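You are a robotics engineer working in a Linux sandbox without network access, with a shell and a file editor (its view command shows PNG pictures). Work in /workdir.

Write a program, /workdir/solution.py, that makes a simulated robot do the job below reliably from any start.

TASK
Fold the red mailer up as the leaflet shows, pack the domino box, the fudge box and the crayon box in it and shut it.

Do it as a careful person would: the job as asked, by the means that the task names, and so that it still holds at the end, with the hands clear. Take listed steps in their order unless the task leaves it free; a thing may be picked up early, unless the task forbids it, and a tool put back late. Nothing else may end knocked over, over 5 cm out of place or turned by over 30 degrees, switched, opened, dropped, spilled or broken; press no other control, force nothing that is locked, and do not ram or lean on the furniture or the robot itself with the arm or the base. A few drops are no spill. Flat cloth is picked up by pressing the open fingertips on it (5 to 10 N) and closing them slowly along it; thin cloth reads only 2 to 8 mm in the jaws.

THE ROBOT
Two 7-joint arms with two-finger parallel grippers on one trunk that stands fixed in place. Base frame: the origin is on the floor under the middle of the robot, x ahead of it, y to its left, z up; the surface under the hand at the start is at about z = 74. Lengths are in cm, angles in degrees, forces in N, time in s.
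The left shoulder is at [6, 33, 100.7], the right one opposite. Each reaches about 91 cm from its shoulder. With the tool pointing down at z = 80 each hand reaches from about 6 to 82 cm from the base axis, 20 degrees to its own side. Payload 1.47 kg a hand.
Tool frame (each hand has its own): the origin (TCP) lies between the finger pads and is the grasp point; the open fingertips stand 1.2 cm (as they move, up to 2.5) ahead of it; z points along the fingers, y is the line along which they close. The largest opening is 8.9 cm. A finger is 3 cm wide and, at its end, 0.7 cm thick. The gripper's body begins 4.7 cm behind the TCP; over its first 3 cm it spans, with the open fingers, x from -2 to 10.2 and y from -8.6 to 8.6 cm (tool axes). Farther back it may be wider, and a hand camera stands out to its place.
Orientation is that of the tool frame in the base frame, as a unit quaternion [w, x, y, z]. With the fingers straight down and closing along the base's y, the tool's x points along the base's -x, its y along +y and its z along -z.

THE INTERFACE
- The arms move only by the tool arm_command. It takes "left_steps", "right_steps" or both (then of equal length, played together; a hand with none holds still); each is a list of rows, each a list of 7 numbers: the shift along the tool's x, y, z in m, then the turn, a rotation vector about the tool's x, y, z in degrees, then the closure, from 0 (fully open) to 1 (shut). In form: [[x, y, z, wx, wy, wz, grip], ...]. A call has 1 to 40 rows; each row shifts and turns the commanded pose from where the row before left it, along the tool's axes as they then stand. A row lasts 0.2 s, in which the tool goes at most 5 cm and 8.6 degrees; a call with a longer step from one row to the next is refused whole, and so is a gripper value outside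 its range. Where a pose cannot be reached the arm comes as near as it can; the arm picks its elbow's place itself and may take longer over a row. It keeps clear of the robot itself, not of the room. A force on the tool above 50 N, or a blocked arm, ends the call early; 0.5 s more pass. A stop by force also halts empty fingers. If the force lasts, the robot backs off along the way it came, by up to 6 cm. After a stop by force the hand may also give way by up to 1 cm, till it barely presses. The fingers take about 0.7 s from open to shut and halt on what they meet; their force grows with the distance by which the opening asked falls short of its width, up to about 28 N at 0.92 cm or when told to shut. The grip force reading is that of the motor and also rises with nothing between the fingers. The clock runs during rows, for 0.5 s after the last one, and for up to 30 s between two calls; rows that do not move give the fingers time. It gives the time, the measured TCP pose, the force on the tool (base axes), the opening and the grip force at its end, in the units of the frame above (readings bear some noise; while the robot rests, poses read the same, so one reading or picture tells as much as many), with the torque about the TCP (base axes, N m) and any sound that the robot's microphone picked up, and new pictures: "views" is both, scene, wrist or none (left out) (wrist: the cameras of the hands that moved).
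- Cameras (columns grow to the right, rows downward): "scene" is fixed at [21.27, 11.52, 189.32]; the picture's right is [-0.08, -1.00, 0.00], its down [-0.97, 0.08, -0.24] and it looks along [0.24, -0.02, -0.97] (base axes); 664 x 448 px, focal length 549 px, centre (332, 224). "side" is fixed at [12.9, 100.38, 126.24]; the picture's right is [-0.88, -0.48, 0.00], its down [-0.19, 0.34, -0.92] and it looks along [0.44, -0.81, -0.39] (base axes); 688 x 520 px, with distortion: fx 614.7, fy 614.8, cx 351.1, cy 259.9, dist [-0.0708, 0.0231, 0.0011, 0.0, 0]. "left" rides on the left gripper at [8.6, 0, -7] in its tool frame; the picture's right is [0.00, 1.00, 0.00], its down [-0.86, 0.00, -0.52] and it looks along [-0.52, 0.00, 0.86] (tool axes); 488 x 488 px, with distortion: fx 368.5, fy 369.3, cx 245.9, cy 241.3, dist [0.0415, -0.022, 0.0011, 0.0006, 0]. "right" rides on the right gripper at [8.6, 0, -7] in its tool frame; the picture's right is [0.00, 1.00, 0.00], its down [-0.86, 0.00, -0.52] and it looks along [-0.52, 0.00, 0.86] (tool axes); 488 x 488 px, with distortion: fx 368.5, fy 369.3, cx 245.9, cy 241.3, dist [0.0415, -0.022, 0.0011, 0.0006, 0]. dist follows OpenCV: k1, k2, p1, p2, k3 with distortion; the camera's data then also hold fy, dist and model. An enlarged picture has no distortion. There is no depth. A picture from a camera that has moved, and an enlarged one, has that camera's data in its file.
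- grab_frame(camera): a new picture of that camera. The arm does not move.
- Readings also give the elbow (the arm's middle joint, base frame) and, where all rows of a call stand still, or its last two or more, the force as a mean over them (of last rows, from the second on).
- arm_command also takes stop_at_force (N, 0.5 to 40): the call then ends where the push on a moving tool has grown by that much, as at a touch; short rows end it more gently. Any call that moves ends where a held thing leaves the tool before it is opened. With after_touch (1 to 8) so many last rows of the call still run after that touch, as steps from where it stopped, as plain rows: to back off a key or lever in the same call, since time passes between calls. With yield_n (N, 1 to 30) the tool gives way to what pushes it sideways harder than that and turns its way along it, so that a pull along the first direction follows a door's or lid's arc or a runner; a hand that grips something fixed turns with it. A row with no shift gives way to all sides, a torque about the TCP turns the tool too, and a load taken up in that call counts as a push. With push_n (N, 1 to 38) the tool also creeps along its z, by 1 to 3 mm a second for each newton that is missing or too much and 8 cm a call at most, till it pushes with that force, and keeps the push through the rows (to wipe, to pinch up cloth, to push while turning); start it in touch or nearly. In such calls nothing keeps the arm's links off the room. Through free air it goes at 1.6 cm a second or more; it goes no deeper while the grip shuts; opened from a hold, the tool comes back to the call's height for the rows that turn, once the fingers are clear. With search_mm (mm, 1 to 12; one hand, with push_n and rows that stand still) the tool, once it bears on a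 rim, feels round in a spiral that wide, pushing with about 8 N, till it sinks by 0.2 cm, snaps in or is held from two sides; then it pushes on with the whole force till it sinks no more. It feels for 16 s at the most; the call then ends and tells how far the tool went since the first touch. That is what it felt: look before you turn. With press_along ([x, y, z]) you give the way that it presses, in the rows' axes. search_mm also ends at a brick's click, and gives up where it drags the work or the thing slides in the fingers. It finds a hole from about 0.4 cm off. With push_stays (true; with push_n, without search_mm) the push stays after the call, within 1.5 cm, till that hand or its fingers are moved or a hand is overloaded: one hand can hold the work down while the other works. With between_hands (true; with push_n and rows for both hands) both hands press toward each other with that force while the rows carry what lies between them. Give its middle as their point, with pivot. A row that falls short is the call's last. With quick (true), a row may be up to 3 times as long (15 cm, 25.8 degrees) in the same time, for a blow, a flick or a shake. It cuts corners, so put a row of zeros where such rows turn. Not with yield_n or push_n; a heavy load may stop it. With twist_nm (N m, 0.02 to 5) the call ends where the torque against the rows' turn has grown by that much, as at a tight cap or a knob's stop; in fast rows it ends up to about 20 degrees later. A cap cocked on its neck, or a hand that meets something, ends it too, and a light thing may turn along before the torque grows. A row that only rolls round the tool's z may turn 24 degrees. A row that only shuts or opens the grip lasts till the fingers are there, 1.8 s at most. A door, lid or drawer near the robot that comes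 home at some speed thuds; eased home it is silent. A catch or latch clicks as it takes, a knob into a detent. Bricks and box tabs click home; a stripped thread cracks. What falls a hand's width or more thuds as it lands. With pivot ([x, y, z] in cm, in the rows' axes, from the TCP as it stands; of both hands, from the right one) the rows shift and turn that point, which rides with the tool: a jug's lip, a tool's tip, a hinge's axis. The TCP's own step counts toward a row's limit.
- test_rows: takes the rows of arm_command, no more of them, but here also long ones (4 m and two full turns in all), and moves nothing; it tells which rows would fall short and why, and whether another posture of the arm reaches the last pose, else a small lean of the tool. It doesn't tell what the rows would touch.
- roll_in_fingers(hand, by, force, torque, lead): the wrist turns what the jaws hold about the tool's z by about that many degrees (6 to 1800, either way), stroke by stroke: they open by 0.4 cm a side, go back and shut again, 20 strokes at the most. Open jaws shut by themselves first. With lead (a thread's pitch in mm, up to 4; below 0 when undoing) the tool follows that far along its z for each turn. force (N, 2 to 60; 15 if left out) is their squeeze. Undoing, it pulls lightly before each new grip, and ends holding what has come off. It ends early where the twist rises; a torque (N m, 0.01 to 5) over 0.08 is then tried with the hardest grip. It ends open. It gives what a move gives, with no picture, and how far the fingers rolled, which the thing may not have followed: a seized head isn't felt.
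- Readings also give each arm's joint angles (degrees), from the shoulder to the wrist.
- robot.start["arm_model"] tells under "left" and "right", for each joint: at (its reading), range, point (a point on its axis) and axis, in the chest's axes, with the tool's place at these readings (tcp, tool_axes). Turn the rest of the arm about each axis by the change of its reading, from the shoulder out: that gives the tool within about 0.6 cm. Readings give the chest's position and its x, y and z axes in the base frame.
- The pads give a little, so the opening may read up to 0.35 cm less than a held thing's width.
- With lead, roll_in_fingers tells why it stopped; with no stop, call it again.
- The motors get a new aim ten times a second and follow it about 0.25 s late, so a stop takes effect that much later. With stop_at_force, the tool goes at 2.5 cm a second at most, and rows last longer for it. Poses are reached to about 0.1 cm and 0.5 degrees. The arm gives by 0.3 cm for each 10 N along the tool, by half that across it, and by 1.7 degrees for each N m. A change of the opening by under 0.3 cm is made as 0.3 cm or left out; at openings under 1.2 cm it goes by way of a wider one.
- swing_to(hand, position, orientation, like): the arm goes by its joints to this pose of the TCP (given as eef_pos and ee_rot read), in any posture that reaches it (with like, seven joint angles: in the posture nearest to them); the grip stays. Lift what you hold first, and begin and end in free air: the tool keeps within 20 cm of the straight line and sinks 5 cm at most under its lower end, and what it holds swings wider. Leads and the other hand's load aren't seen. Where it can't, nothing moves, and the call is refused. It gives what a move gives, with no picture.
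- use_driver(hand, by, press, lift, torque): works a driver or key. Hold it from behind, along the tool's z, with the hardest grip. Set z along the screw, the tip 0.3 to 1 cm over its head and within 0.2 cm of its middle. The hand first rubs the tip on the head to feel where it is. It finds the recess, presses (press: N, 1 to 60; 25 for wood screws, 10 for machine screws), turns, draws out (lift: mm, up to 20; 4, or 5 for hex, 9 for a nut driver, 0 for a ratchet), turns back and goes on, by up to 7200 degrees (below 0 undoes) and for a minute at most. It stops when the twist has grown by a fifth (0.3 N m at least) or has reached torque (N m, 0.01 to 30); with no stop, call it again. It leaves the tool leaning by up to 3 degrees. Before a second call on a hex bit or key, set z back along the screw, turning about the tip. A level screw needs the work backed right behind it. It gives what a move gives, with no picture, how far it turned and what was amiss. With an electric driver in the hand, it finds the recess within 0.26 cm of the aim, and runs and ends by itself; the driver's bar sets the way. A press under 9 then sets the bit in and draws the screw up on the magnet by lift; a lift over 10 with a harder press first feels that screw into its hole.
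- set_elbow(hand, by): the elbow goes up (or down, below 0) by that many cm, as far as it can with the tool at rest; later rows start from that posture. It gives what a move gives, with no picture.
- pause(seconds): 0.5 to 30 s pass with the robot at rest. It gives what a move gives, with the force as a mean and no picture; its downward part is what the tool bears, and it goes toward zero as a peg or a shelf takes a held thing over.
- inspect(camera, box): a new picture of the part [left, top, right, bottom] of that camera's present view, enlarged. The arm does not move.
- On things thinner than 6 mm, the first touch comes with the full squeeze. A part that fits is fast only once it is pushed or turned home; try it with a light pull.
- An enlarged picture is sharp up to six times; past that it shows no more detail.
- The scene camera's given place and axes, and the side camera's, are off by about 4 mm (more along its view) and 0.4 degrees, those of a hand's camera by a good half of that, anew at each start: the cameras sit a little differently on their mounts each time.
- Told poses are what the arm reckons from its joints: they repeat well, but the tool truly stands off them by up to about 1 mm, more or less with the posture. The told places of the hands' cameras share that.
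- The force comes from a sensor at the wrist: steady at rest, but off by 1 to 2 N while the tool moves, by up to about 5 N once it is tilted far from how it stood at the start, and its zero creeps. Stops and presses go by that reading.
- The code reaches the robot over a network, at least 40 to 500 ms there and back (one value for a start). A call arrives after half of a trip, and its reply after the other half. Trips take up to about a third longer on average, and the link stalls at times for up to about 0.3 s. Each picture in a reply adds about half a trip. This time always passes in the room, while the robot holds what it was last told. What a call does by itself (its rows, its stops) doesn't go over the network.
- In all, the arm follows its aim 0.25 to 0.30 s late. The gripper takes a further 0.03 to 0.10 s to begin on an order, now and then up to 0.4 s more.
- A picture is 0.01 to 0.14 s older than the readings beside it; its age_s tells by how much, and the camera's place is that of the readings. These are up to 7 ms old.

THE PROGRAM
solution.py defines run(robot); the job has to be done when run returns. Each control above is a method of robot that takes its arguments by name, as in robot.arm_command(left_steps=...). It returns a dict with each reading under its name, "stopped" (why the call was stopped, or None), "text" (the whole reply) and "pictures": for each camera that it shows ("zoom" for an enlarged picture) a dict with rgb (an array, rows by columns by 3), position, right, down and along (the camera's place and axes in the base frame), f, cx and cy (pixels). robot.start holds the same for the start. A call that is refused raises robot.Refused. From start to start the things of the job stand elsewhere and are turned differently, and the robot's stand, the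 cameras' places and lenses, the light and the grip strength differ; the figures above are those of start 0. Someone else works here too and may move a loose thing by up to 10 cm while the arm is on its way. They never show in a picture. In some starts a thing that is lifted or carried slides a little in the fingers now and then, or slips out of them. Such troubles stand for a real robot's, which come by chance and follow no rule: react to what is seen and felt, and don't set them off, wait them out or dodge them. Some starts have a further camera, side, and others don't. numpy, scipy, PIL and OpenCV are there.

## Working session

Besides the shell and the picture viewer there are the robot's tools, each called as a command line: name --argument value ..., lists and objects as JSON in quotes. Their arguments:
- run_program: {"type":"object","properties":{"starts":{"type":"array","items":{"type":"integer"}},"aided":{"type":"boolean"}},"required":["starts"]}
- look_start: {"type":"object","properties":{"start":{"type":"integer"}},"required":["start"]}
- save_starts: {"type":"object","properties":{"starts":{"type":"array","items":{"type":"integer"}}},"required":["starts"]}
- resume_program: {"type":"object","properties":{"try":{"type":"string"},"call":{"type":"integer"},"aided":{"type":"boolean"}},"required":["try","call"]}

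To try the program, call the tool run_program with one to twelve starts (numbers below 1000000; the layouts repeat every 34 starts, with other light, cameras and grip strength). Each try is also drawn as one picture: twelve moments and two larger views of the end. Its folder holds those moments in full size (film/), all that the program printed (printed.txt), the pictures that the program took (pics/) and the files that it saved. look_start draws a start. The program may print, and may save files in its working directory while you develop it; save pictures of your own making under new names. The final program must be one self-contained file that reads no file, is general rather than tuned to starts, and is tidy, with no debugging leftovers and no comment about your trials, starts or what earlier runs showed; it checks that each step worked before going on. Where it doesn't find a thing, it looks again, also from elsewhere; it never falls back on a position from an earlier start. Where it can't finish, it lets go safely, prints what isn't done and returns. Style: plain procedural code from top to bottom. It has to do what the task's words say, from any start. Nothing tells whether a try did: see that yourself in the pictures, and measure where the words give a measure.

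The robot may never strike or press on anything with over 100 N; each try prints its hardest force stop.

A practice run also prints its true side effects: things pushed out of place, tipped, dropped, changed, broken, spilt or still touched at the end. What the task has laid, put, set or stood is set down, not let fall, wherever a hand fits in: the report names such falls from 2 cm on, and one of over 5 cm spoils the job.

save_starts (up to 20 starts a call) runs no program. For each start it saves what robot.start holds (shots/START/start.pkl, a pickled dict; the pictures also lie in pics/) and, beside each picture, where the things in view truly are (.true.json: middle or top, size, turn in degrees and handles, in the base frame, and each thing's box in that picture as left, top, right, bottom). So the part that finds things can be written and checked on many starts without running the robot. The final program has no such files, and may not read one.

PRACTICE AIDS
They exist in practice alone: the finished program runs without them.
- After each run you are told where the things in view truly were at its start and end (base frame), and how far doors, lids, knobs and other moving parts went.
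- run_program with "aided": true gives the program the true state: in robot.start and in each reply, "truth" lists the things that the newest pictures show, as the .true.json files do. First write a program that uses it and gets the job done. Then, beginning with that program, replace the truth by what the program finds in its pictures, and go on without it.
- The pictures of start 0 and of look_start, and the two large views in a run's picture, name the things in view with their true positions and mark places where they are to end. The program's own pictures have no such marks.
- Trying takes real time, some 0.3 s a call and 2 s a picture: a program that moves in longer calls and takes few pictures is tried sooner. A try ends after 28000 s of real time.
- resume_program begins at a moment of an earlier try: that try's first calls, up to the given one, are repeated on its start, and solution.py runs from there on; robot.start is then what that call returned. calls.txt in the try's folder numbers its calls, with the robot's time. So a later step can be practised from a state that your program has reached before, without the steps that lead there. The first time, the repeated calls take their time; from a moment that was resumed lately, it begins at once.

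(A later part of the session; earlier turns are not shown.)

run_program --starts '[2,27,10,3,6,7,8,9,11,12,14,15]' --aided true

```text
start 2: the program ran to its end; ended at 792 s after 322 calls; force stops 0; side effects: none; picture: runs/059_start2/film.png
truly, at the start (base frame, cm): red mailer middle [53.3, 13.0, 74.1], turned -112.0 degrees; domino box middle [47.2, -19.8, 74.8], turned 16.0 degrees; red mailer inside top [53.7, 12.9, 74.3], turned -112.0 degrees; fudge box middle [73.8, 30.6, 74.8], turned -146.0 degrees; crayon box middle [75.1, -21.8, 74.8], turned -13.0 degrees; red mailer right inner wall middle [45.7, -5.3, 74.1], turned to 0.0 degrees (shut 90.0, open 0.0); red mailer right wall top middle [47.2, -1.7, 74.1], turned to 0.0 degrees (shut 90.0, open 0.0); red mailer right outer wall middle [48.7, 1.9, 74.1], turned to -0.0 degrees (shut 90.0, open 0.0); red mailer right back ear middle [57.4, 0.2, 74.1], turned to 0.0 degrees (shut 90.0, open 0.0); red mailer right front ear middle [41.4, 6.8, 74.1], turned to -0.0 degrees (shut 90.0, open 0.0); red mailer right lid wing middle [65.5, -2.7, 74.1], turned to 0.0 degrees (shut 90.0, open 0.0); red mailer left front ear middle [49.2, 25.8, 74.1], turned to -0.0 degrees (shut 90.0, open 0.0); red mailer front wall middle [45.2, 16.4, 74.1], turned to -0.0 degrees (shut 90.0, open 0.0); red mailer back wall middle [61.4, 9.7, 74.1], turned to -0.0 degrees (shut 90.0, open 0.0); red mailer left outer wall middle [57.9, 24.1, 74.1], turned to -0.0 degrees (shut 90.0, open 0.0); red mailer left wall top middle [59.4, 27.8, 74.1], turned to 0.0 degrees (shut 90.0, open 0.0)
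truly, at the end (base frame, cm): red mailer middle [47.9, -0.3, 74.1], turned -92.0 degrees; domino box middle [47.9, -0.2, 75.1], turned 87.0 degrees; red mailer inside top [48.3, -0.4, 74.3], turned -92.0 degrees; fudge box middle [47.8, -0.5, 76.7], turned 87.0 degrees; crayon box middle [47.8, -0.3, 78.3], turned 87.0 degrees
truly, parts that move: red mailer right inner wall turns from 90 (shut) to 0 (open) degrees: 0 at the start, -0.2 to 110.5 on the way, 90 at the end; red mailer right wall top turns from 90 (shut) to 0 (open) degrees: 0 at the start, 0 to 98.9 on the way, 89.5 at the end; red mailer right outer wall turns from 90 (shut) to 0 (open) degrees: -0 at the start, -0.1 to 90.3 on the way, 89.6 at the end; red mailer right back ear turns from 90 (shut) to 0 (open) degrees: 0 at the start, -1.1 to 167.6 on the way, 89.5 at the end; red mailer right front ear turns from 90 (shut) to 0 (open) degrees: -0 at the start, -0.5 to 172 on the way, 89.5 at the end; red mailer right lid wing turns from 90 (shut) to 0 (open) degrees: 0 at the start, 0 to 172 on the way, 95.2 at the end; red mailer left front ear turns from 90 (shut) to 0 (open) degrees: -0 at the start, -0.5 to 172 on the way, 89.5 at the end; red mailer front wall turns from 90 (shut) to 0 (open) degrees: -0 at the start, -0 to 91.4 on the way, 89.4 at the end
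The mailer is folded, packed and shut.

start 27: the program ran to its end; ended at 1992 s after 867 calls; force stops 0; side effects: none; picture: runs/059_start27/film.png
truly, at the start (base frame, cm): red mailer middle [55.9, 8.4, 74.1], turned -88.0 degrees; domino box middle [54.0, -32.3, 74.8], turned -5.0 degrees; red mailer inside top [56.3, 8.4, 74.3], turned -88.0 degrees; fudge box middle [66.6, 36.1, 74.8], turned -144.0 degrees; crayon box middle [71.4, -13.2, 74.8], turned -159.0 degrees; red mailer left front ear middle [46.9, 18.4, 74.1], turned to -0.0 degrees (shut 90.0, open 0.0); red mailer left wall top middle [55.4, 24.4, 74.1], turned to 0.0 degrees (shut 90.0, open 0.0); red mailer left outer wall middle [55.5, 20.4, 74.1], turned to -0.0 degrees (shut 90.0, open 0.0); red mailer front wall middle [47.1, 8.1, 74.1], turned to 0.0 degrees (shut 90.0, open 0.0); red mailer left inner wall middle [55.3, 28.3, 74.1], turned to 0.0 degrees (shut 90.0, open 0.0); red mailer right inner wall middle [56.4, -11.5, 74.1], turned to 0.0 degrees (shut 90.0, open 0.0); red mailer right front ear middle [47.5, -2.1, 74.1], turned to -0.0 degrees (shut 90.0, open 0.0); red mailer right wall top middle [56.3, -7.6, 74.1], turned to 0.0 degrees (shut 90.0, open 0.0); red mailer right outer wall middle [56.2, -3.6, 74.1], turned to -0.0 degrees (shut 90.0, open 0.0); red mailer left back ear middle [64.2, 18.9, 74.1], turned to 0.0 degrees (shut 90.0, open 0.0); red mailer back wall middle [64.7, 8.6, 74.1], turned to -0.0 degrees (shut 90.0, open 0.0)
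truly, at the end (base frame, cm): red mailer middle [45.5, -0.1, 74.1], turned -89.0 degrees; domino box middle [50.0, -40.0, 74.8], turned 0.0 degrees; red mailer inside top [45.9, -0.1, 74.3], turned -89.0 degrees; fudge box middle [66.6, 36.1, 74.8], turned -144.0 degrees; crayon box middle [63.5, -40.2, 74.8], turned -90.0 degrees
truly, parts that move: red mailer left front ear turns from 90 (shut) to 0 (open) degrees: -0 at the start, -0 to -0 on the way, 0 at the end; red mailer left wall top turns from 90 (shut) to 0 (open) degrees: 0 at the start, 0 to 0 on the way, 0 at the end; red mailer left outer wall turns from 90 (shut) to 0 (open) degrees: -0 at the start, -0 to -0 on the way, 0 at the end; red mailer front wall turns from 90 (shut) to 0 (open) degrees: 0 at the start, -0.1 to 0.1 on the way, 0 at the end; red mailer left inner wall turns from 90 (shut) to 0 (open) degrees: 0 at the start, 0 to 0 on the way, -0 at the end; red mailer right inner wall turns from 90 (shut) to 0 (open) degrees: 0 at the start, 0 to 0 on the way, -0 at the end; red mailer right front ear turns from 90 (shut) to 0 (open) degrees: -0 at the start, -0.2 to 0.1 on the way, 0 at the end; red mailer right wall top turns from 90 (shut) to 0 (open) degrees: 0 at the start, 0 to 0 on the way, 0 at the end
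Trouble while laying the blank ready: the blank doesn't get to the table's edge.
Trouble while laying the blank ready: it found no way there; nothing moved.
Trouble while laying the blank ready: the blank doesn't get to the table's edge.
Not done: laying the blank ready, raising the front wall, raising the back wall, folding the ears in, closing the left wall, closing the right wall, folding the lid's wings, folding the tuck flap, packing the domino box, packing the fudge box, packing the crayon box, shutting the lid

start 10: the program ran to its end; ended at 734 s after 330 calls; force stops 0; side effects: none; picture: runs/059_start10/film.png
truly, at the start (base frame, cm): red mailer middle [55.3, 8.5, 74.1], turned -87.0 degrees; domino box middle [73.2, -34.3, 74.8], turned 5.0 degrees; red mailer inside top [55.7, 8.6, 74.3], turned -87.0 degrees; fudge box middle [70.4, 32.0, 74.8], turned -129.0 degrees; crayon box middle [84.9, -9.7, 74.8], turned -89.0 degrees; red mailer left front ear middle [46.1, 18.4, 74.1], turned to -0.0 degrees (shut 90.0, open 0.0); red mailer left outer wall middle [54.7, 20.5, 74.1], turned to -0.0 degrees (shut 90.0, open 0.0); red mailer left wall top middle [54.5, 24.5, 74.1], turned to 0.0 degrees (shut 90.0, open 0.0); red mailer left inner wall middle [54.3, 28.4, 74.1], turned to 0.0 degrees (shut 90.0, open 0.0); red mailer right front ear middle [47.2, -2.2, 74.1], turned to -0.0 degrees (shut 90.0, open 0.0); red mailer right inner wall middle [56.3, -11.3, 74.1], turned to 0.0 degrees (shut 90.0, open 0.0); red mailer front wall middle [46.5, 8.1, 74.1], turned to -0.0 degrees (shut 90.0, open 0.0); red mailer right wall top middle [56.1, -7.4, 74.1], turned to 0.0 degrees (shut 90.0, open 0.0); red mailer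 right outer wall middle [55.9, -3.5, 74.1], turned to -0.0 degrees (shut 90.0, open 0.0); red mailer left back ear middle [63.4, 19.2, 74.1], turned to 0.0 degrees (shut 90.0, open 0.0); red mailer back wall middle [64.1, 9.0, 74.1], turned to -0.0 degrees (shut 90.0, open 0.0)
truly, at the end (base frame, cm): red mailer middle [49.0, 0.5, 74.1], turned -88.0 degrees; domino box middle [49.2, 0.7, 75.1], turned 92.0 degrees; red mailer inside top [49.4, 0.5, 74.3], turned -88.0 degrees; fudge box middle [49.2, 0.6, 76.7], turned 92.0 degrees; crayon box middle [49.2, 0.7, 78.3], turned -88.0 degrees
truly, parts that move: red mailer left front ear turns from 90 (shut) to 0 (open) degrees: -0 at the start, -0.5 to 170.3 on the way, 89.5 at the end; red mailer left outer wall turns from 90 (shut) to 0 (open) degrees: -0 at the start, -0 to 90.3 on the way, 89.6 at the end; red mailer left wall top turns from 90 (shut) to 0 (open) degrees: 0 at the start, 0 to 98.8 on the way, 92.3 at the end; red mailer left inner wall turns from 90 (shut) to 0 (open) degrees: 0 at the start, 0 to 109.6 on the way, 87.1 at the end; red mailer right front ear turns from 90 (shut) to 0 (open) degrees: -0 at the start, -0.5 to 172 on the way, 89.5 at the end; red mailer right inner wall turns from 90 (shut) to 0 (open) degrees: 0 at the start, 0 to 99.2 on the way, 88.5 at the end; red mailer front wall turns from 90 (shut) to 0 (open) degrees: -0 at the start, -0.1 to 90.4 on the way, 89.4 at the end; red mailer right wall top turns from 90 (shut) to 0 (open) degrees: 0 at the start, -0.1 to 99.2 on the way, 90.9 at the end
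The mailer is folded, packed and shut.

start 3: the program ran to its end; ended at 657 s after 294 calls; force stops 0; side effects: none; picture: runs/059_start3/film.png
truly, at the start (base frame, cm): red mailer middle [51.0, 12.5, 74.1], turned -128.0 degrees; domino box middle [59.4, -17.4, 74.8], turned -86.0 degrees; red mailer inside top [51.3, 12.2, 74.3], turned -128.0 degrees; fudge box middle [68.4, 41.2, 74.8], turned 11.0 degrees; crayon box middle [82.8, -9.3, 74.8], turned -121.0 degrees; red mailer front wall middle [44.1, 17.9, 74.1], turned to 0.0 degrees (shut 90.0, open 0.0); red mailer left front ear middle [50.6, 25.9, 74.1], turned to -0.0 degrees (shut 90.0, open 0.0); red mailer right front ear middle [37.9, 9.7, 74.1], turned to -0.0 degrees (shut 90.0, open 0.0); red mailer left outer wall middle [58.4, 21.9, 74.1], turned to -0.0 degrees (shut 90.0, open 0.0); red mailer left wall top middle [60.9, 25.0, 74.1], turned to 0.0 degrees (shut 90.0, open 0.0); red mailer right outer wall middle [43.6, 3.0, 74.1], turned to -0.0 degrees (shut 90.0, open 0.0); red mailer left inner wall middle [63.3, 28.1, 74.1], turned to 0.0 degrees (shut 90.0, open 0.0); red mailer right wall top middle [41.2, -0.1, 74.1], turned to -0.0 degrees (shut 90.0, open 0.0); red mailer back wall middle [58.0, 7.0, 74.1], turned to -0.0 degrees (shut 90.0, open 0.0); red mailer left back ear middle [64.2, 15.2, 74.1], turned to 0.0 degrees (shut 90.0, open 0.0); red mailer right inner wall middle [38.7, -3.2, 74.1], turned to -0.0 degrees (shut 90.0, open 0.0)
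truly, at the end (base frame, cm): red mailer middle [49.2, -0.1, 74.1], turned -88.0 degrees; domino box middle [49.1, -0.1, 75.1], turned -88.0 degrees; red mailer inside top [49.6, -0.1, 74.3], turned -88.0 degrees; fudge box middle [49.1, -0.2, 76.7], turned -88.0 degrees; crayon box middle [49.3, -0.3, 78.3], turned -88.0 degrees
truly, parts that move: red mailer front wall turns from 90 (shut) to 0 (open) degrees: 0 at the start, 0 to 90.5 on the way, 89.4 at the end; red mailer left front ear turns from 90 (shut) to 0 (open) degrees: -0 at the start, -0.4 to 172 on the way, 89.5 at the end; red mailer right front ear turns from 90 (shut) to 0 (open) degrees: -0 at the start, -0.4 to 172 on the way, 89.5 at the end; red mailer left outer wall turns from 90 (shut) to 0 (open) degrees: -0 at the start, -0 to 90.3 on the way, 89.6 at the end; red mailer left wall top turns from 90 (shut) to 0 (open) degrees: 0 at the start, 0 to 98.5 on the way, 91.5 at the end; red mailer right outer wall turns from 90 (shut) to 0 (open) degrees: -0 at the start, -0.2 to 90.4 on the way, 89.6 at the end; red mailer left inner wall turns from 90 (shut) to 0 (open) degrees: 0 at the start, 0 to 110.1 on the way, 88 at the end; red mailer right wall top turns from 90 (shut) to 0 (open) degrees: -0 at the start, -0 to 99.2 on the way, 91.1 at the end
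The mailer is folded, packed and shut.

start 6: the program ran to its end; ended at 540 s after 238 calls; force stops 0; side effects: none; picture: runs/059_start6/film.png
truly, at the start (base frame, cm): red mailer middle [47.5, 8.1, 74.1], turned -173.0 degrees; domino box middle [37.3, -28.5, 74.8], turned 163.0 degrees; red mailer inside top [47.5, 7.7, 74.3], turned -173.0 degrees; fudge box middle [63.0, 40.0, 74.8], turned -162.0 degrees; crayon box middle [70.6, -17.3, 74.8], turned 61.0 degrees; red mailer front wall middle [46.4, 16.8, 74.1], turned to 0.0 degrees (shut 90.0, open 0.0); red mailer left front ear middle [56.6, 17.9, 74.1], turned to -0.0 degrees (shut 90.0, open 0.0); red mailer right front ear middle [36.2, 15.5, 74.1], turned to -0.0 degrees (shut 90.0, open 0.0); red mailer right lid wing middle [39.7, -10.3, 74.1], turned to 0.0 degrees (shut 90.0, open 0.0); red mailer right back ear middle [38.3, -1.7, 74.1], turned to 0.0 degrees (shut 90.0, open 0.0); red mailer left outer wall middle [59.4, 9.5, 74.1], turned to -0.0 degrees (shut 90.0, open 0.0); red mailer lid middle [49.5, -9.3, 74.1], turned to -0.0 degrees (shut 90.0, open 0.0); red mailer right outer wall middle [35.5, 6.7, 74.1], turned to -0.0 degrees (shut 90.0, open 0.0); red mailer tuck flap middle [50.5, -17.5, 74.1], turned to -0.0 degrees (shut 90.0, open 0.0); red mailer left wall top middle [63.3, 9.9, 74.1], turned to 0.0 degrees (shut 90.0, open 0.0); red mailer back wall middle [48.5, -0.7, 74.1], turned to -0.0 degrees (shut 90.0, open 0.0)
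truly, at the end (base frame, cm): red mailer middle [48.7, 0.8, 74.1], turned -82.0 degrees; domino box middle [50.0, -39.9, 74.8], turned -90.0 degrees; red mailer inside top [49.1, 0.9, 74.3], turned -82.0 degrees; fudge box middle [63.0, 40.0, 74.8], turned -162.0 degrees; crayon box middle [40.0, -39.9, 74.8], turned 90.0 degrees
truly, parts that move: red mailer front wall turns from 90 (shut) to 0 (open) degrees: 0 at the start, 0 to 90.4 on the way, 89.9 at the end; red mailer left front ear turns from 90 (shut) to 0 (open) degrees: -0 at the start, -0.4 to 172 on the way, 89.5 at the end; red mailer right front ear turns from 90 (shut) to 0 (open) degrees: -0 at the start, -0.4 to 172 on the way, 89.5 at the end; red mailer right lid wing turns from 90 (shut) to 0 (open) degrees: 0 at the start, 0 to 138.9 on the way, 69.9 at the end; red mailer right back ear turns from 90 (shut) to 0 (open) degrees: 0 at the start, -1.4 to 163.8 on the way, 89.3 at the end; red mailer left outer wall turns from 90 (shut) to 0 (open) degrees: -0 at the start, -0 to 90.4 on the way, 89.6 at the end; red mailer lid turns from 90 (shut) to 0 (open) degrees: -0 at the start, -1.9 to 10.4 on the way, -1.2 at the end; red mailer right outer wall turns from 90 (shut) to 0 (open) degrees: -0 at the start, -0.2 to 90.4 on the way, 89.6 at the end
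Trouble while folding the lid's wings: the fingers missed the right wing.
Not done: folding the lid's wings, folding the tuck flap, packing the domino box, packing the fudge box, packing the crayon box, shutting the lid

start 7: the program ran to its end; ended at 663 s after 298 calls; force stops 0; side effects: none; picture: runs/059_start7/film.png
truly, at the start (base frame, cm): red mailer middle [57.7, -11.8, 74.1], turned -112.0 degrees; domino box middle [55.4, -48.9, 74.8], turned 85.0 degrees; red mailer inside top [58.1, -11.9, 74.3], turned -112.0 degrees; fudge box middle [75.5, 19.8, 74.8], turned -169.0 degrees; crayon box middle [64.3, -38.2, 74.8], turned 85.0 degrees; red mailer left front ear middle [53.5, 1.0, 74.1], turned to -0.0 degrees (shut 90.0, open 0.0); red mailer front wall middle [49.6, -8.5, 74.1], turned to -0.0 degrees (shut 90.0, open 0.0); red mailer right inner wall middle [50.3, -30.2, 74.1], turned to 0.0 degrees (shut 90.0, open 0.0); red mailer left outer wall middle [62.1, -0.6, 74.1], turned to -0.0 degrees (shut 90.0, open 0.0); red mailer left wall top middle [63.6, 3.1, 74.1], turned to 0.0 degrees (shut 90.0, open 0.0); red mailer right wall top middle [51.8, -26.6, 74.1], turned to 0.0 degrees (shut 90.0, open 0.0); red mailer left inner wall middle [65.1, 6.7, 74.1], turned to 0.0 degrees (shut 90.0, open 0.0); red mailer right outer wall middle [53.2, -22.9, 74.1], turned to -0.0 degrees (shut 90.0, open 0.0); red mailer right front ear middle [45.8, -18.1, 74.1], turned to -0.0 degrees (shut 90.0, open 0.0); red mailer right back ear middle [61.9, -24.5, 74.1], turned to 0.0 degrees (shut 90.0, open 0.0); red mailer left back ear middle [69.5, -5.4, 74.1], turned to 0.0 degrees (shut 90.0, open 0.0)
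truly, at the end (base frame, cm): red mailer middle [52.0, -1.4, 74.1], turned -73.0 degrees; domino box middle [51.6, 0.3, 75.1], turned 107.0 degrees; red mailer inside top [52.4, -1.3, 74.3], turned -73.0 degrees; fudge box middle [51.5, 0.8, 76.7], turned 109.0 degrees; crayon box middle [51.7, 1.3, 78.3], turned 109.0 degrees
truly, parts that move: red mailer left front ear turns from 90 (shut) to 0 (open) degrees: -0 at the start, -0.4 to 172 on the way, 89.5 at the end; red mailer front wall turns from 90 (shut) to 0 (open) degrees: -0 at the start, -0 to 90.5 on the way, 89.3 at the end; red mailer right inner wall turns from 90 (shut) to 0 (open) degrees: 0 at the start, -0.1 to 109.9 on the way, 90.3 at the end; red mailer left outer wall turns from 90 (shut) to 0 (open) degrees: -0 at the start, -0 to 90.3 on the way, 89.7 at the end; red mailer left wall top turns from 90 (shut) to 0 (open) degrees: 0 at the start, 0 to 98.9 on the way, 93.6 at the end; red mailer right wall top turns from 90 (shut) to 0 (open) degrees: 0 at the start, -0.2 to 99 on the way, 89.1 at the end; red mailer left inner wall turns from 90 (shut) to 0 (open) degrees: 0 at the start, 0 to 110.5 on the way, 86.6 at the end; red mailer right outer wall turns from 90 (shut) to 0 (open) degrees: -0 at the start, -0.2 to 90.4 on the way, 89.6 at the end
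The mailer is folded, packed and shut.

start 8: the program ran to its end; ended at 372 s after 155 calls; force stops 0; side effects: none; picture: runs/059_start8/film.png
truly, at the start (base frame, cm): red mailer middle [50.3, 11.3, 74.1], turned -127.0 degrees; domino box middle [40.3, -27.3, 74.8], turned -20.0 degrees; red mailer inside top [50.6, 11.0, 74.3], turned -127.0 degrees; fudge box middle [46.4, 42.7, 74.8], turned 2.0 degrees; crayon box middle [63.4, -20.0, 74.8], turned 34.0 degrees; red mailer front wall middle [43.3, 16.6, 74.1], turned to -0.0 degrees (shut 90.0, open 0.0); red mailer left front ear middle [49.6, 24.7, 74.1], turned to -0.0 degrees (shut 90.0, open 0.0); red mailer right front ear middle [37.2, 8.4, 74.1], turned to -0.0 degrees (shut 90.0, open 0.0); red mailer left outer wall middle [57.5, 20.8, 74.1], turned to -0.0 degrees (shut 90.0, open 0.0); red mailer left wall top middle [60.0, 24.0, 74.1], turned to 0.0 degrees (shut 90.0, open 0.0); red mailer right outer wall middle [43.0, 1.7, 74.1], turned to -0.0 degrees (shut 90.0, open 0.0); red mailer right inner wall middle [38.2, -4.5, 74.1], turned to 0.0 degrees (shut 90.0, open 0.0); red mailer left inner wall middle [62.3, 27.1, 74.1], turned to 0.0 degrees (shut 90.0, open 0.0); red mailer back wall middle [57.3, 5.9, 74.1], turned to -0.0 degrees (shut 90.0, open 0.0); red mailer right wall top middle [40.6, -1.4, 74.1], turned to 0.0 degrees (shut 90.0, open 0.0); red mailer right back ear middle [50.9, -2.1, 74.1], turned to 0.0 degrees (shut 90.0, open 0.0)
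truly, at the end (base frame, cm): red mailer middle [48.2, 0.7, 74.1], turned -91.0 degrees; domino box middle [58.6, -43.4, 74.8], turned 88.0 degrees; red mailer inside top [48.6, 0.7, 74.3], turned -91.0 degrees; fudge box middle [46.4, 42.7, 74.8], turned 2.0 degrees; crayon box middle [48.0, -39.9, 74.8], turned 90.0 degrees
truly, parts that move: red mailer front wall turns from 90 (shut) to 0 (open) degrees: -0 at the start, -0 to 88.1 on the way, 67.5 at the end; red mailer left front ear turns from 90 (shut) to 0 (open) degrees: -0 at the start, -0.4 to 170 on the way, 88.5 at the end; red mailer right front ear turns from 90 (shut) to 0 (open) degrees: -0 at the start, -0.4 to 172 on the way, 89.9 at the end; red mailer left outer wall turns from 90 (shut) to 0 (open) degrees: -0 at the start, -0 to 0.2 on the way, 0 at the end; red mailer left wall top turns from 90 (shut) to 0 (open) degrees: 0 at the start, 0 to 0 on the way, 0 at the end; red mailer right outer wall turns from 90 (shut) to 0 (open) degrees: -0 at the start, -0 to 2.5 on the way, 0.1 at the end; red mailer right inner wall turns from 90 (shut) to 0 (open) degrees: 0 at the start, -0.3 to 0 on the way, -0.2 at the end; red mailer left inner wall turns from 90 (shut) to 0 (open) degrees: 0 at the start, 0 to 0 on the way, 0 at the end
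Trouble while closing the left wall: the left flap stays flat.
Not done: closing the left wall, closing the right wall, folding the lid's wings, folding the tuck flap, packing the domino box, packing the fudge box, packing the crayon box, shutting the lid

start 9: the program ran to its end; ended at 988 s after 467 calls; force stops 0; side effects: none; picture: runs/059_start9/film.png
truly, at the start (base frame, cm): red mailer middle [48.0, 2.5, 74.1], turned -69.0 degrees; domino box middle [74.9, -36.6, 74.8], turned 136.0 degrees; red mailer inside top [48.4, 2.7, 74.3], turned -69.0 degrees; fudge box middle [58.7, 34.0, 74.8], turned -32.0 degrees; crayon box middle [76.0, -23.4, 74.8], turned 89.0 degrees; red mailer left outer wall middle [43.7, 13.7, 74.1], turned to -0.0 degrees (shut 90.0, open 0.0); red mailer left wall top middle [42.2, 17.4, 74.1], turned to 0.0 degrees (shut 90.0, open 0.0); red mailer left inner wall middle [40.8, 21.0, 74.1], turned to 0.0 degrees (shut 90.0, open 0.0); red mailer left back ear middle [52.4, 15.3, 74.1], turned to 0.0 degrees (shut 90.0, open 0.0); red mailer left front ear middle [36.2, 9.0, 74.1], turned to -0.0 degrees (shut 90.0, open 0.0); red mailer back wall middle [56.3, 5.7, 74.1], turned to -0.0 degrees (shut 90.0, open 0.0); red mailer front wall middle [39.9, -0.7, 74.1], turned to -0.0 degrees (shut 90.0, open 0.0); red mailer left lid wing middle [60.6, 18.0, 74.1], turned to 0.0 degrees (shut 90.0, open 0.0); red mailer lid middle [64.3, 8.9, 74.1], turned to -0.0 degrees (shut 90.0, open 0.0); red mailer right back ear middle [59.8, -3.9, 74.1], turned to 0.0 degrees (shut 90.0, open 0.0); red mailer right outer wall middle [52.4, -8.6, 74.1], turned to -0.0 degrees (shut 90.0, open 0.0)
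truly, at the end (base frame, cm): red mailer middle [48.6, 0.1, 74.1], turned -89.0 degrees; domino box middle [48.7, -0.1, 75.1], turned -89.0 degrees; red mailer inside top [49.0, 0.2, 74.3], turned -89.0 degrees; fudge box middle [48.6, 0.4, 76.7], turned -90.0 degrees; crayon box middle [48.7, 0.1, 78.3], turned 91.0 degrees
truly, parts that move: red mailer left outer wall turns from 90 (shut) to 0 (open) degrees: -0 at the start, -0 to 90.3 on the way, 89.6 at the end; red mailer left wall top turns from 90 (shut) to 0 (open) degrees: 0 at the start, 0 to 98.8 on the way, 91.4 at the end; red mailer left inner wall turns from 90 (shut) to 0 (open) degrees: 0 at the start, 0 to 99.8 on the way, 88 at the end; red mailer left back ear turns from 90 (shut) to 0 (open) degrees: 0 at the start, -0.9 to 172 on the way, 89.5 at the end; red mailer left front ear turns from 90 (shut) to 0 (open) degrees: -0 at the start, -0.4 to 172 on the way, 89.5 at the end; red mailer back wall turns from 90 (shut) to 0 (open) degrees: -0 at the start, -0 to 90.2 on the way, 90.2 at the end; red mailer front wall turns from 90 (shut) to 0 (open) degrees: -0 at the start, -0 to 90.4 on the way, 89.4 at the end; red mailer left lid wing turns from 90 (shut) to 0 (open) degrees: 0 at the start, 0 to 172 on the way, 92.1 at the end
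The mailer is folded, packed and shut.

start 11: the program ran to its end; ended at 744 s after 307 calls; force stops 0; side effects: none; picture: runs/059_start11/film.png
truly, at the start (base frame, cm): red mailer middle [57.6, 16.5, 74.1], turned -87.0 degrees; domino box middle [68.9, -20.9, 74.8], turned 153.0 degrees; red mailer inside top [58.0, 16.5, 74.3], turned -87.0 degrees; fudge box middle [68.9, 34.2, 74.8], turned -34.0 degrees; crayon box middle [75.1, -3.8, 74.8], turned -3.0 degrees; red mailer front wall middle [48.9, 16.0, 74.1], turned to -0.0 degrees (shut 90.0, open 0.0); red mailer left front ear middle [48.5, 26.3, 74.1], turned to -0.0 degrees (shut 90.0, open 0.0); red mailer right front ear middle [49.5, 5.8, 74.1], turned to -0.0 degrees (shut 90.0, open 0.0); red mailer left outer wall middle [57.0, 28.5, 74.1], turned to -0.0 degrees (shut 90.0, open 0.0); red mailer left wall top middle [56.8, 32.4, 74.1], turned to 0.0 degrees (shut 90.0, open 0.0); red mailer left inner wall middle [56.6, 36.3, 74.1], turned to 0.0 degrees (shut 90.0, open 0.0); red mailer right outer wall middle [58.3, 4.5, 74.1], turned to -0.0 degrees (shut 90.0, open 0.0); red mailer left back ear middle [65.7, 27.2, 74.1], turned to 0.0 degrees (shut 90.0, open 0.0); red mailer back wall middle [66.4, 16.9, 74.1], turned to -0.0 degrees (shut 90.0, open 0.0); red mailer right wall top middle [58.5, 0.5, 74.1], turned to 0.0 degrees (shut 90.0, open 0.0); red mailer right inner wall middle [58.7, -3.4, 74.1], turned to 0.0 degrees (shut 90.0, open 0.0)
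truly, at the end (base frame, cm): red mailer middle [48.4, -0.5, 74.1], turned -90.0 degrees; domino box middle [48.3, -0.5, 75.1], turned -90.0 degrees; red mailer inside top [48.8, -0.5, 74.3], turned -90.0 degrees; fudge box middle [48.4, -0.6, 76.7], turned -90.0 degrees; crayon box middle [48.5, -0.6, 78.3], turned 90.0 degrees
truly, parts that move: red mailer front wall turns from 90 (shut) to 0 (open) degrees: -0 at the start, -0.1 to 90.1 on the way, 89.4 at the end; red mailer left front ear turns from 90 (shut) to 0 (open) degrees: -0 at the start, -0.4 to 172 on the way, 89.5 at the end; red mailer right front ear turns from 90 (shut) to 0 (open) degrees: -0 at the start, -0.4 to 172 on the way, 89.5 at the end; red mailer left outer wall turns from 90 (shut) to 0 (open) degrees: -0 at the start, -0 to 90.4 on the way, 89.6 at the end; red mailer left wall top turns from 90 (shut) to 0 (open) degrees: 0 at the start, 0 to 99.1 on the way, 91.1 at the end; red mailer left inner wall turns from 90 (shut) to 0 (open) degrees: 0 at the start, 0 to 110 on the way, 88.4 at the end; red mailer right outer wall turns from 90 (shut) to 0 (open) degrees: -0 at the start, -0.3 to 90.4 on the way, 89.6 at the end; red mailer left back ear turns from 90 (shut) to 0 (open) degrees: 0 at the start, -1.1 to 170 on the way, 89.5 at the end
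The mailer is folded, packed and shut.

start 12: the program ran to its end; ended at 663 s after 278 calls; force stops 0; side effects: none; picture: runs/059_start12/film.png
truly, at the start (base frame, cm): red mailer middle [39.0, 8.6, 74.1], turned -77.0 degrees; domino box middle [62.6, -9.3, 74.8], turned -8.0 degrees; red mailer inside top [39.4, 8.7, 74.3], turned -77.0 degrees; fudge box middle [59.0, 36.5, 74.8], turned 5.0 degrees; crayon box middle [65.7, -24.9, 74.8], turned 177.0 degrees; red mailer right inner wall middle [43.4, -10.8, 74.1], turned to 0.0 degrees (shut 90.0, open 0.0); red mailer right wall top middle [42.6, -7.0, 74.1], turned to 0.0 degrees (shut 90.0, open 0.0); red mailer right outer wall middle [41.7, -3.1, 74.1], turned to -0.0 degrees (shut 90.0, open 0.0); red mailer right back ear middle [49.7, 0.5, 74.1], turned to 0.0 degrees (shut 90.0, open 0.0); red mailer right lid wing middle [58.1, 2.8, 74.1], turned to 0.0 degrees (shut 90.0, open 0.0); red mailer right front ear middle [32.9, -3.4, 74.1], turned to -0.0 degrees (shut 90.0, open 0.0); red mailer left back ear middle [45.1, 20.5, 74.1], turned to 0.0 degrees (shut 90.0, open 0.0); red mailer left outer wall middle [36.3, 20.3, 74.1], turned to -0.0 degrees (shut 90.0, open 0.0); red mailer left wall top middle [35.4, 24.2, 74.1], turned to 0.0 degrees (shut 90.0, open 0.0); red mailer left inner wall middle [34.6, 28.0, 74.1], turned to 0.0 degrees (shut 90.0, open 0.0); red mailer back wall middle [47.6, 10.6, 74.1], turned to -0.0 degrees (shut 90.0, open 0.0)
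truly, at the end (base frame, cm): red mailer middle [48.9, -0.1, 74.1], turned -88.0 degrees; domino box middle [48.7, 0.3, 75.1], turned 92.0 degrees; red mailer inside top [49.3, -0.1, 74.3], turned -88.0 degrees; fudge box middle [48.9, 0.1, 76.7], turned -89.0 degrees; crayon box middle [48.8, 0.4, 78.3], turned -89.0 degrees
truly, parts that move: red mailer right inner wall turns from 90 (shut) to 0 (open) degrees: 0 at the start, 0 to 106.7 on the way, 87.7 at the end; red mailer right wall top turns from 90 (shut) to 0 (open) degrees: 0 at the start, 0 to 99.2 on the way, 91.7 at the end; red mailer right outer wall turns from 90 (shut) to 0 (open) degrees: -0 at the start, -0.1 to 90.4 on the way, 89.6 at the end; red mailer right back ear turns from 90 (shut) to 0 (open) degrees: 0 at the start, -1.2 to 165.5 on the way, 89.5 at the end; red mailer right lid wing turns from 90 (shut) to 0 (open) degrees: 0 at the start, 0 to 172 on the way, 94.2 at the end; red mailer right front ear turns from 90 (shut) to 0 (open) degrees: -0 at the start, -0.4 to 172 on the way, 89.5 at the end; red mailer left back ear turns from 90 (shut) to 0 (open) degrees: 0 at the start, -1 to 171.6 on the way, 89.5 at the end; red mailer left outer wall turns from 90 (shut) to 0 (open) degrees: -0 at the start, -0 to 90.3 on the way, 89.6 at the end
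The mailer is folded, packed and shut.

start 14: the program ran to its end; ended at 602 s after 223 calls; force stops 0; side effects: none; picture: runs/059_start14/film.png
truly, at the start (base frame, cm): red mailer middle [56.9, 15.1, 74.1], turned -86.0 degrees; domino box middle [53.3, -19.6, 74.8], turned -50.0 degrees; red mailer inside top [57.3, 15.1, 74.3], turned -86.0 degrees; fudge box middle [69.5, 33.0, 74.8], turned 17.0 degrees; crayon box middle [77.7, -13.9, 74.8], turned 155.0 degrees; red mailer left front ear middle [47.6, 24.7, 74.1], turned to -0.0 degrees (shut 90.0, open 0.0); red mailer left outer wall middle [56.1, 27.0, 74.1], turned to -0.0 degrees (shut 90.0, open 0.0); red mailer front wall middle [48.2, 14.5, 74.1], turned to 0.0 degrees (shut 90.0, open 0.0); red mailer left wall top middle [55.8, 31.0, 74.1], turned to 0.0 degrees (shut 90.0, open 0.0); red mailer left inner wall middle [55.5, 34.9, 74.1], turned to 0.0 degrees (shut 90.0, open 0.0); red mailer left back ear middle [64.8, 25.9, 74.1], turned to 0.0 degrees (shut 90.0, open 0.0); red mailer right front ear middle [49.0, 4.2, 74.1], turned to -0.0 degrees (shut 90.0, open 0.0); red mailer back wall middle [65.7, 15.7, 74.1], turned to -0.0 degrees (shut 90.0, open 0.0); red mailer right outer wall middle [57.7, 3.1, 74.1], turned to -0.0 degrees (shut 90.0, open 0.0); red mailer left lid wing middle [73.5, 26.1, 74.1], turned to 0.0 degrees (shut 90.0, open 0.0); red mailer right back ear middle [66.2, 5.4, 74.1], turned to 0.0 degrees (shut 90.0, open 0.0)
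truly, at the end (base frame, cm): red mailer middle [47.2, 0.9, 74.1], turned -86.0 degrees; domino box middle [50.0, -40.1, 74.8], turned 90.0 degrees; red mailer inside top [47.6, 0.9, 74.3], turned -86.0 degrees; fudge box middle [50.2, 44.0, 74.8], turned 0.0 degrees; crayon box middle [60.0, -40.1, 74.8], turned -90.0 degrees
truly, parts that move: red mailer left front ear turns from 90 (shut) to 0 (open) degrees: -0 at the start, -0.4 to 172 on the way, 89.4 at the end; red mailer left outer wall turns from 90 (shut) to 0 (open) degrees: -0 at the start, -0 to 90.2 on the way, 50.4 at the end; red mailer front wall turns from 90 (shut) to 0 (open) degrees: 0 at the start, 0 to 92.3 on the way, 67.4 at the end; red mailer left wall top turns from 90 (shut) to 0 (open) degrees: 0 at the start, 0 to 93.6 on the way, 54.9 at the end; red mailer left inner wall turns from 90 (shut) to 0 (open) degrees: 0 at the start, 0 to 76.3 on the way, 44.6 at the end; red mailer left back ear turns from 90 (shut) to 0 (open) degrees: 0 at the start, -0.9 to 171.4 on the way, 88.2 at the end; red mailer right front ear turns from 90 (shut) to 0 (open) degrees: -0 at the start, -0.4 to 172 on the way, 86.6 at the end; red mailer back wall turns from 90 (shut) to 0 (open) degrees: -0 at the start, -0 to 90.2 on the way, 60 at the end
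Trouble while closing the left wall: the left wall's tab doesn't click home.
Not done: closing the left wall, closing the right wall, folding the lid's wings, folding the tuck flap, packing the domino box, packing the fudge box, packing the crayon box, shutting the lid

start 15: the program ran to its end; ended at 255 s after 120 calls; force stops 1, the hardest at 50 N; side effects: none; picture: runs/059_start15/film.png
truly, at the start (base frame, cm): red mailer middle [52.6, 2.0, 74.1], turned -29.0 degrees; domino box middle [38.2, -16.3, 74.8], turned 74.0 degrees; red mailer inside top [52.8, 2.4, 74.3], turned -29.0 degrees; fudge box middle [41.4, 55.0, 74.8], turned 73.0 degrees; crayon box middle [60.8, -27.5, 74.8], turned -121.0 degrees; red mailer front wall middle [48.4, -5.6, 74.1], turned to 0.0 degrees (shut 90.0, open 0.0); red mailer right front ear middle [57.4, -10.5, 74.1], turned to -0.0 degrees (shut 90.0, open 0.0); red mailer left front ear middle [39.5, -0.5, 74.1], turned to -0.0 degrees (shut 90.0, open 0.0); red mailer left back ear middle [47.9, 14.6, 74.1], turned to 0.0 degrees (shut 90.0, open 0.0); red mailer right outer wall middle [63.1, -3.8, 74.1], turned to -0.0 degrees (shut 90.0, open 0.0); red mailer left outer wall middle [42.1, 7.9, 74.1], turned to -0.0 degrees (shut 90.0, open 0.0); red mailer left wall top middle [38.7, 9.8, 74.1], turned to 0.0 degrees (shut 90.0, open 0.0); red mailer left inner wall middle [35.3, 11.7, 74.1], turned to 0.0 degrees (shut 90.0, open 0.0); red mailer left lid wing middle [52.4, 22.0, 74.1], turned to 0.0 degrees (shut 90.0, open 0.0); red mailer right wall top middle [66.6, -5.7, 74.1], turned to 0.0 degrees (shut 90.0, open 0.0); red mailer back wall middle [56.9, 9.7, 74.1], turned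 to -0.0 degrees (shut 90.0, open 0.0)
truly, at the end (base frame, cm): red mailer middle [47.9, 0.4, 76.0], turned -90.0 degrees; domino box middle [62.0, -39.9, 74.8], turned 90.0 degrees; red mailer inside top [48.4, 0.4, 76.0], turned -90.0 degrees; fudge box middle [41.4, 55.0, 74.8], turned 73.0 degrees; crayon box middle [50.0, -40.0, 74.8], turned -180.0 degrees
truly, parts that move: red mailer front wall turns from 90 (shut) to 0 (open) degrees: 0 at the start, 0 to 84.3 on the way, 66.9 at the end; red mailer right front ear turns from 90 (shut) to 0 (open) degrees: -0 at the start, -0.3 to 0.1 on the way, -0.3 at the end; red mailer left front ear turns from 90 (shut) to 0 (open) degrees: -0 at the start, -0.3 to -0 on the way, -0.3 at the end; red mailer left back ear turns from 90 (shut) to 0 (open) degrees: 0 at the start, -0.1 to 0.2 on the way, 0.1 at the end; red mailer right outer wall turns from 90 (shut) to 0 (open) degrees: -0 at the start, -0 to 0.3 on the way, 0 at the end; red mailer left outer wall turns from 90 (shut) to 0 (open) degrees: -0 at the start, -0 to 0.1 on the way, 0 at the end; red mailer left wall top turns from 90 (shut) to 0 (open) degrees: 0 at the start, 0 to 0 on the way, 0 at the end; red mailer left inner wall turns from 90 (shut) to 0 (open) degrees: 0 at the start, 0 to 0 on the way, 0 at the end
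Trouble while raising the back wall: stopped in row 8 (left hand): the force on the tool passed its limit at 50 N (the readings are from after the stop); the commanded pose is now the measured one.
The left hand is hindered: a pose is out of the arm's reach
Not done: raising the back wall, folding the ears in, closing the left wall, closing the right wall, folding the lid's wings, folding the tuck flap, packing the domino box, packing the fudge box, packing the crayon box, shutting the lid
```

```bash
cd /workdir; python3 dev/sum.py 59.27 40-110 | cut -c1-200
```

```text
## 059_start27 Trouble while laying the blank ready: the blank doesn't get to the table's edge. Trouble w
40 let_go:348 |r[2.5 -0. 9.9] g7.0 F[0 0 0]
46 fit [56. 8.3 -88.2] len158 sh0.98 err[0.14, 0.08] -0.2
46 fit [63.5 -40. 89.5] len8 sh0.54
46 fit [50.2 -40.2 2.] len25 sh0.81
46 fit [66.5 36.1 34.4] len9 sh0.38
46 boxes c[64. -40. 90.]err[0.5 0.2 0.] d[50.2 -40.2 2.]err[0.2 -0.2 2.] f[66.5 36. 40.]err[-0.1 -0.1 4.]
46 route edge 34.9 [56. 8.3 -88.2 47. 8.3 -88.2 47. 8.5 -90. 45. 0. -90.] work [47. 0. -90.]
47 slide_blank:874 |l[11.5 8.2 6.4] g5.1 F[0 0 1]
48 slide_blank:874 |r[11.5 -8.2 6.4] g5.2 F[0 0 0]
49 fit [56. 8.3 -88.3] len98 sh0.97 err[0.12, 0.07] 0.0
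50 slide_blank:877 |l[11.6 8.2 1.1] g5.1 F[0 0 0] |r[11.6 -8.2 1.1] g5.2 F[0 0 0]
51 slide_blank:879 |l[11.6, 8.17, 0.4] g5.0 F[0 0 0] |r[11.57, -8.17, 0.33] g5.2 F[0 0 0]
52 fit [56. 8.3 -88.3] len103 sh0.97 err[0.14, 0.08] 0.0
53 slide_blank:882 |l[10.37, 6.99, 0.42] g5.1 F[-1 0 0] |r[10.41, -6.99, 0.36] g5.2 F[0 -1 0]
54 slide_blank:885 |l[10.48, 6.97, 0.42] g5.1 F[1 1 0] |r[10.4 -7. 0.5] g4.9 F[2 1 4] M[0. 0.7] 2
55 slide_blank:885 |l[10.42, 7.0, 0.34] g5.1 F[0 1 1] |r[10.4 -6.8 0.5] g5.0 F[2 2 7] M[0.2 0.9] 3
56 slide_blank:885 |l[10.7, 7.09, 0.31] g5.1 F[3 2 0] |r[10.32, -7.09, 0.35] g5.0 F[1 -1 5] M[-0.2 0.8] 2
57 slide_blank:885 |l[10.5, 7.01, 0.35] g5.1 F[2 1 0] |r[10.36, -7.1, 0.27] g5.0 F[0 -1 4] M[-0.1 0.7] 2
58 slide_blank:885 |l[10.5, 6.99, 0.35] g5.1 F[1 1 2] |r[10.3, -7.02, 0.27] g5.0 F[0 0 2] M[0. 0.6] 2
59 slide_blank:886 |l[11.6 8.2 6.3] g5.1 F[0 0 0] |r[11.5 -8.3 6.2] g4.9 F[0 0 0] M[0.1 0.4] 2
60 lay_blank_re:913 |l[3.6 -10.8 6.6] g6.0 F[0 0 0] M[0.1 0.4] 2
61 hold_down:342 |r[3. -1. 3.7] g0.0 F[0 -1 0] M[0.1 0.4] 2
62 hold_down:343 |r[2.9 -1. 0.5] g0.0 F[4 -5 16] M[0.1 0.5] 2
63 fit [45.6 -0.2 -88.] len116 sh1.00 err[0.08, 0.13] 0.3
69 fit [45.6 -0.2 -87.9] len133 sh1.00 err[0.1, 0.13] 0.1
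69 fit [64.2 -40. 88.1] len7 sh0.46
69 fit [50.1 -40.3 2.1] len27 sh0.88
69 fit [67.3 35.9 34.2] len14 sh0.54
69 boxes c[64. -40. 90.]err[0.5 0.2 0.] d[50.1 -40.3 2.1]err[0.1 -0.3 2.1] f[67.3 35.9 34.2]err[0.7 -0.2 -1.8]
69 route edge 35.0 [45.6 -0.2 -87.9 45.5 -0.2 -87.9 45.5 -0. -90. 45.1 0. -90.] work [47. 0. -90.]
70 slide_blank:874 |l[11.6 8.2 6.4] g5.0 F[0 0 0]
71 slide_blank:874 |r[11.5 -8.1 6.4] g5.0 F[0 0 0]
72 fit [45.6 -0.2 -87.9] len87 sh1.00 err[0.1, 0.13] -0.0
73 slide_blank:877 |l[11.6 8.1 1.1] g5.1 F[0 0 1] |r[11.6 -8.1 1.] g5.0 F[0 0 0]
74 slide_blank:879 |l[11.58, 8.12, 0.31] g5.0 F[0 0 0] |r[11.6, -8.17, 0.41] g5.0 F[0 0 0]
75 fit [45.6 -0.2 -87.9] len87 sh1.00 err[0.1, 0.12] 0.0
76 slide_blank:882 |l[10.42, 6.98, 0.32] g5.0 F[0 0 0] |r[10.42, -6.88, 0.38] g5.0 F[0 0 0]
77 slide_blank:885 |l[10.42, 7.03, 0.32] g5.0 F[0 0 0] |r[10.37, -6.94, 0.39] g5.0 F[0 0 0]
78 slide_blank:885 |l[10.34, 6.96, 0.33] g5.1 F[0 0 0] |r[10.39, -6.87, 0.39] g5.0 F[0 0 0]
79 slide_blank:885 |l[10.31, 6.96, 0.32] g5.1 F[1 1 0] |r[10.42, -6.92, 0.36] g5.0 F[1 -1 1] M[0.1 0.1] 1
80 slide_blank:885 |l[10.34, 6.93, 0.3] g5.1 F[0 0 0] |r[10.42, -6.86, 0.36] g5.0 F[0 0 0] M[-0. 0.2] 1
81 slide_blank:885 |l[10.32, 6.92, 0.32] g5.0 F[0 0 0] |r[10.41, -6.92, 0.35] g5.0 F[0 0 0] M[0. 0.3] 1
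82 slide_blank:886 |l[11.5 8.1 6.4] g5.1 F[0 0 0] |r[11.6 -8.1 6.3] g5.0 F[0 0 0] M[0. 0.3] 1
83 lay_blank_re:913 |l[3.6 -10.8 6.7] g6.0 F[0 0 0] M[0. 0.3] 1
84 hold_down:342 |r[3. -0.9 3.7] g0.0 F[0 -1 0] M[0. 0.3] 1
85 hold_down:343 |r[3.1 -0.9 0.5] g0.0 F[4 -5 16] M[0. 0.3] 1
86 fit [45.6 -0.1 -88.9] len115 sh1.00 err[0.12, 0.2] 0.0
92 fit [45.6 -0.2 -88.9] len134 sh1.00 err[0.16, 0.2] 0.1
92 fit [63.7 -40. 92.8] len11 sh0.69
92 fit [50.1 -40.3 2.1] len27 sh0.88
92 fit [66.6 36.6 34.5] len12 sh0.50
92 boxes c[64. -40. 90.]err[0.5 0.2 0.] d[50.1 -40.3 2.1]err[0.1 -0.3 2.1] f[66.6 36.6 34.5]err[0. 0.5 -1.5]
92 route edge 35.0 [45.6 -0.2 -88.9 45.5 -0.1 -88.9 45.5 -0. -90. 45.1 0. -90.] work [47. 0. -90.]
93 slide_blank:874 |l[11.6 8.2 6.4] g5.0 F[0 0 0] M[-0.2 -0.2] -0
94 slide_blank:874 |r[11.5 -8.1 6.4] g5.0 F[0 0 0] M[-0.2 -0.2] -0
95 fit [45.6 -0.2 -88.8] len86 sh1.00 err[0.18, 0.19] 0.2
96 slide_blank:877 |l[11.7 8.2 1.1] g5.0 F[0 0 0] |r[11.6 -8.1 1.1] g5.0 F[0 0 0] M[-0.2 -0.2] -0
97 slide_blank:879 |l[11.69, 8.18, 0.41] g5.0 F[0 0 0] |r[11.6, -8.11, 0.34] g5.0 F[0 0 0] M[-0.2 -0.2] -0
98 fit [45.6 -0.2 -88.8] len85 sh0.99 err[0.17, 0.19] 0.1
99 slide_blank:882 |l[10.45, 6.98, 0.4] g5.0 F[0 0 0] |r[10.39, -6.94, 0.34] g5.0 F[1 -1 0] M[-0.2 -0.1] -0
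100 slide_blank:885 |l[10.45, 7.05, 0.4] g5.0 F[0 0 0] |r[10.41, -6.91, 0.34] g5.0 F[1 0 0]
101 slide_blank:885 |l[10.43, 6.98, 0.39] g5.0 F[0 0 0] |r[10.42, -6.94, 0.34] g5.0 F[0 0 0]
102 slide_blank:885 |l[10.53, 7.06, 0.39] g5.0 F[0 0 0] |r[10.34, -6.93, 0.33] g5.0 F[0 0 0] M[-0. 0.1] 1
103 slide_blank:885 |l[10.48, 7.0, 0.36] g5.0 F[0 0 0] |r[10.4, -6.88, 0.44] g5.0 F[0 0 0] M[-0. 0.2] 1
104 slide_blank:885 |l[10.51, 7.06, 0.37] g5.0 F[0 0 0] |r[10.33, -6.88, 0.33] g5.0 F[0 0 0] M[0. 0.4] 1
105 slide_blank:886 |l[11.6 8.3 6.3] g5.0 F[0 0 0] |r[11.6 -8.1 6.4] g5.0 F[0 0 0] M[0. 0.4] 1
106 lay_blank_re:913 |l[3.5 -10.7 6.8] g6.0 F[0 0 0] M[0. 0.4] 1
107 hold_down:342 |r[3. -1. 3.7] g0.0 F[0 -1 0] M[0. 0.4] 1
108 hold_down:343 |r[3. -0.9 0.5] g0.0 F[4 -5 16] M[0. 0.4] 1
109 fit [45.6 -0.1 -88.9] len116 sh1.00 err[0.1, 0.15] 0.1
```

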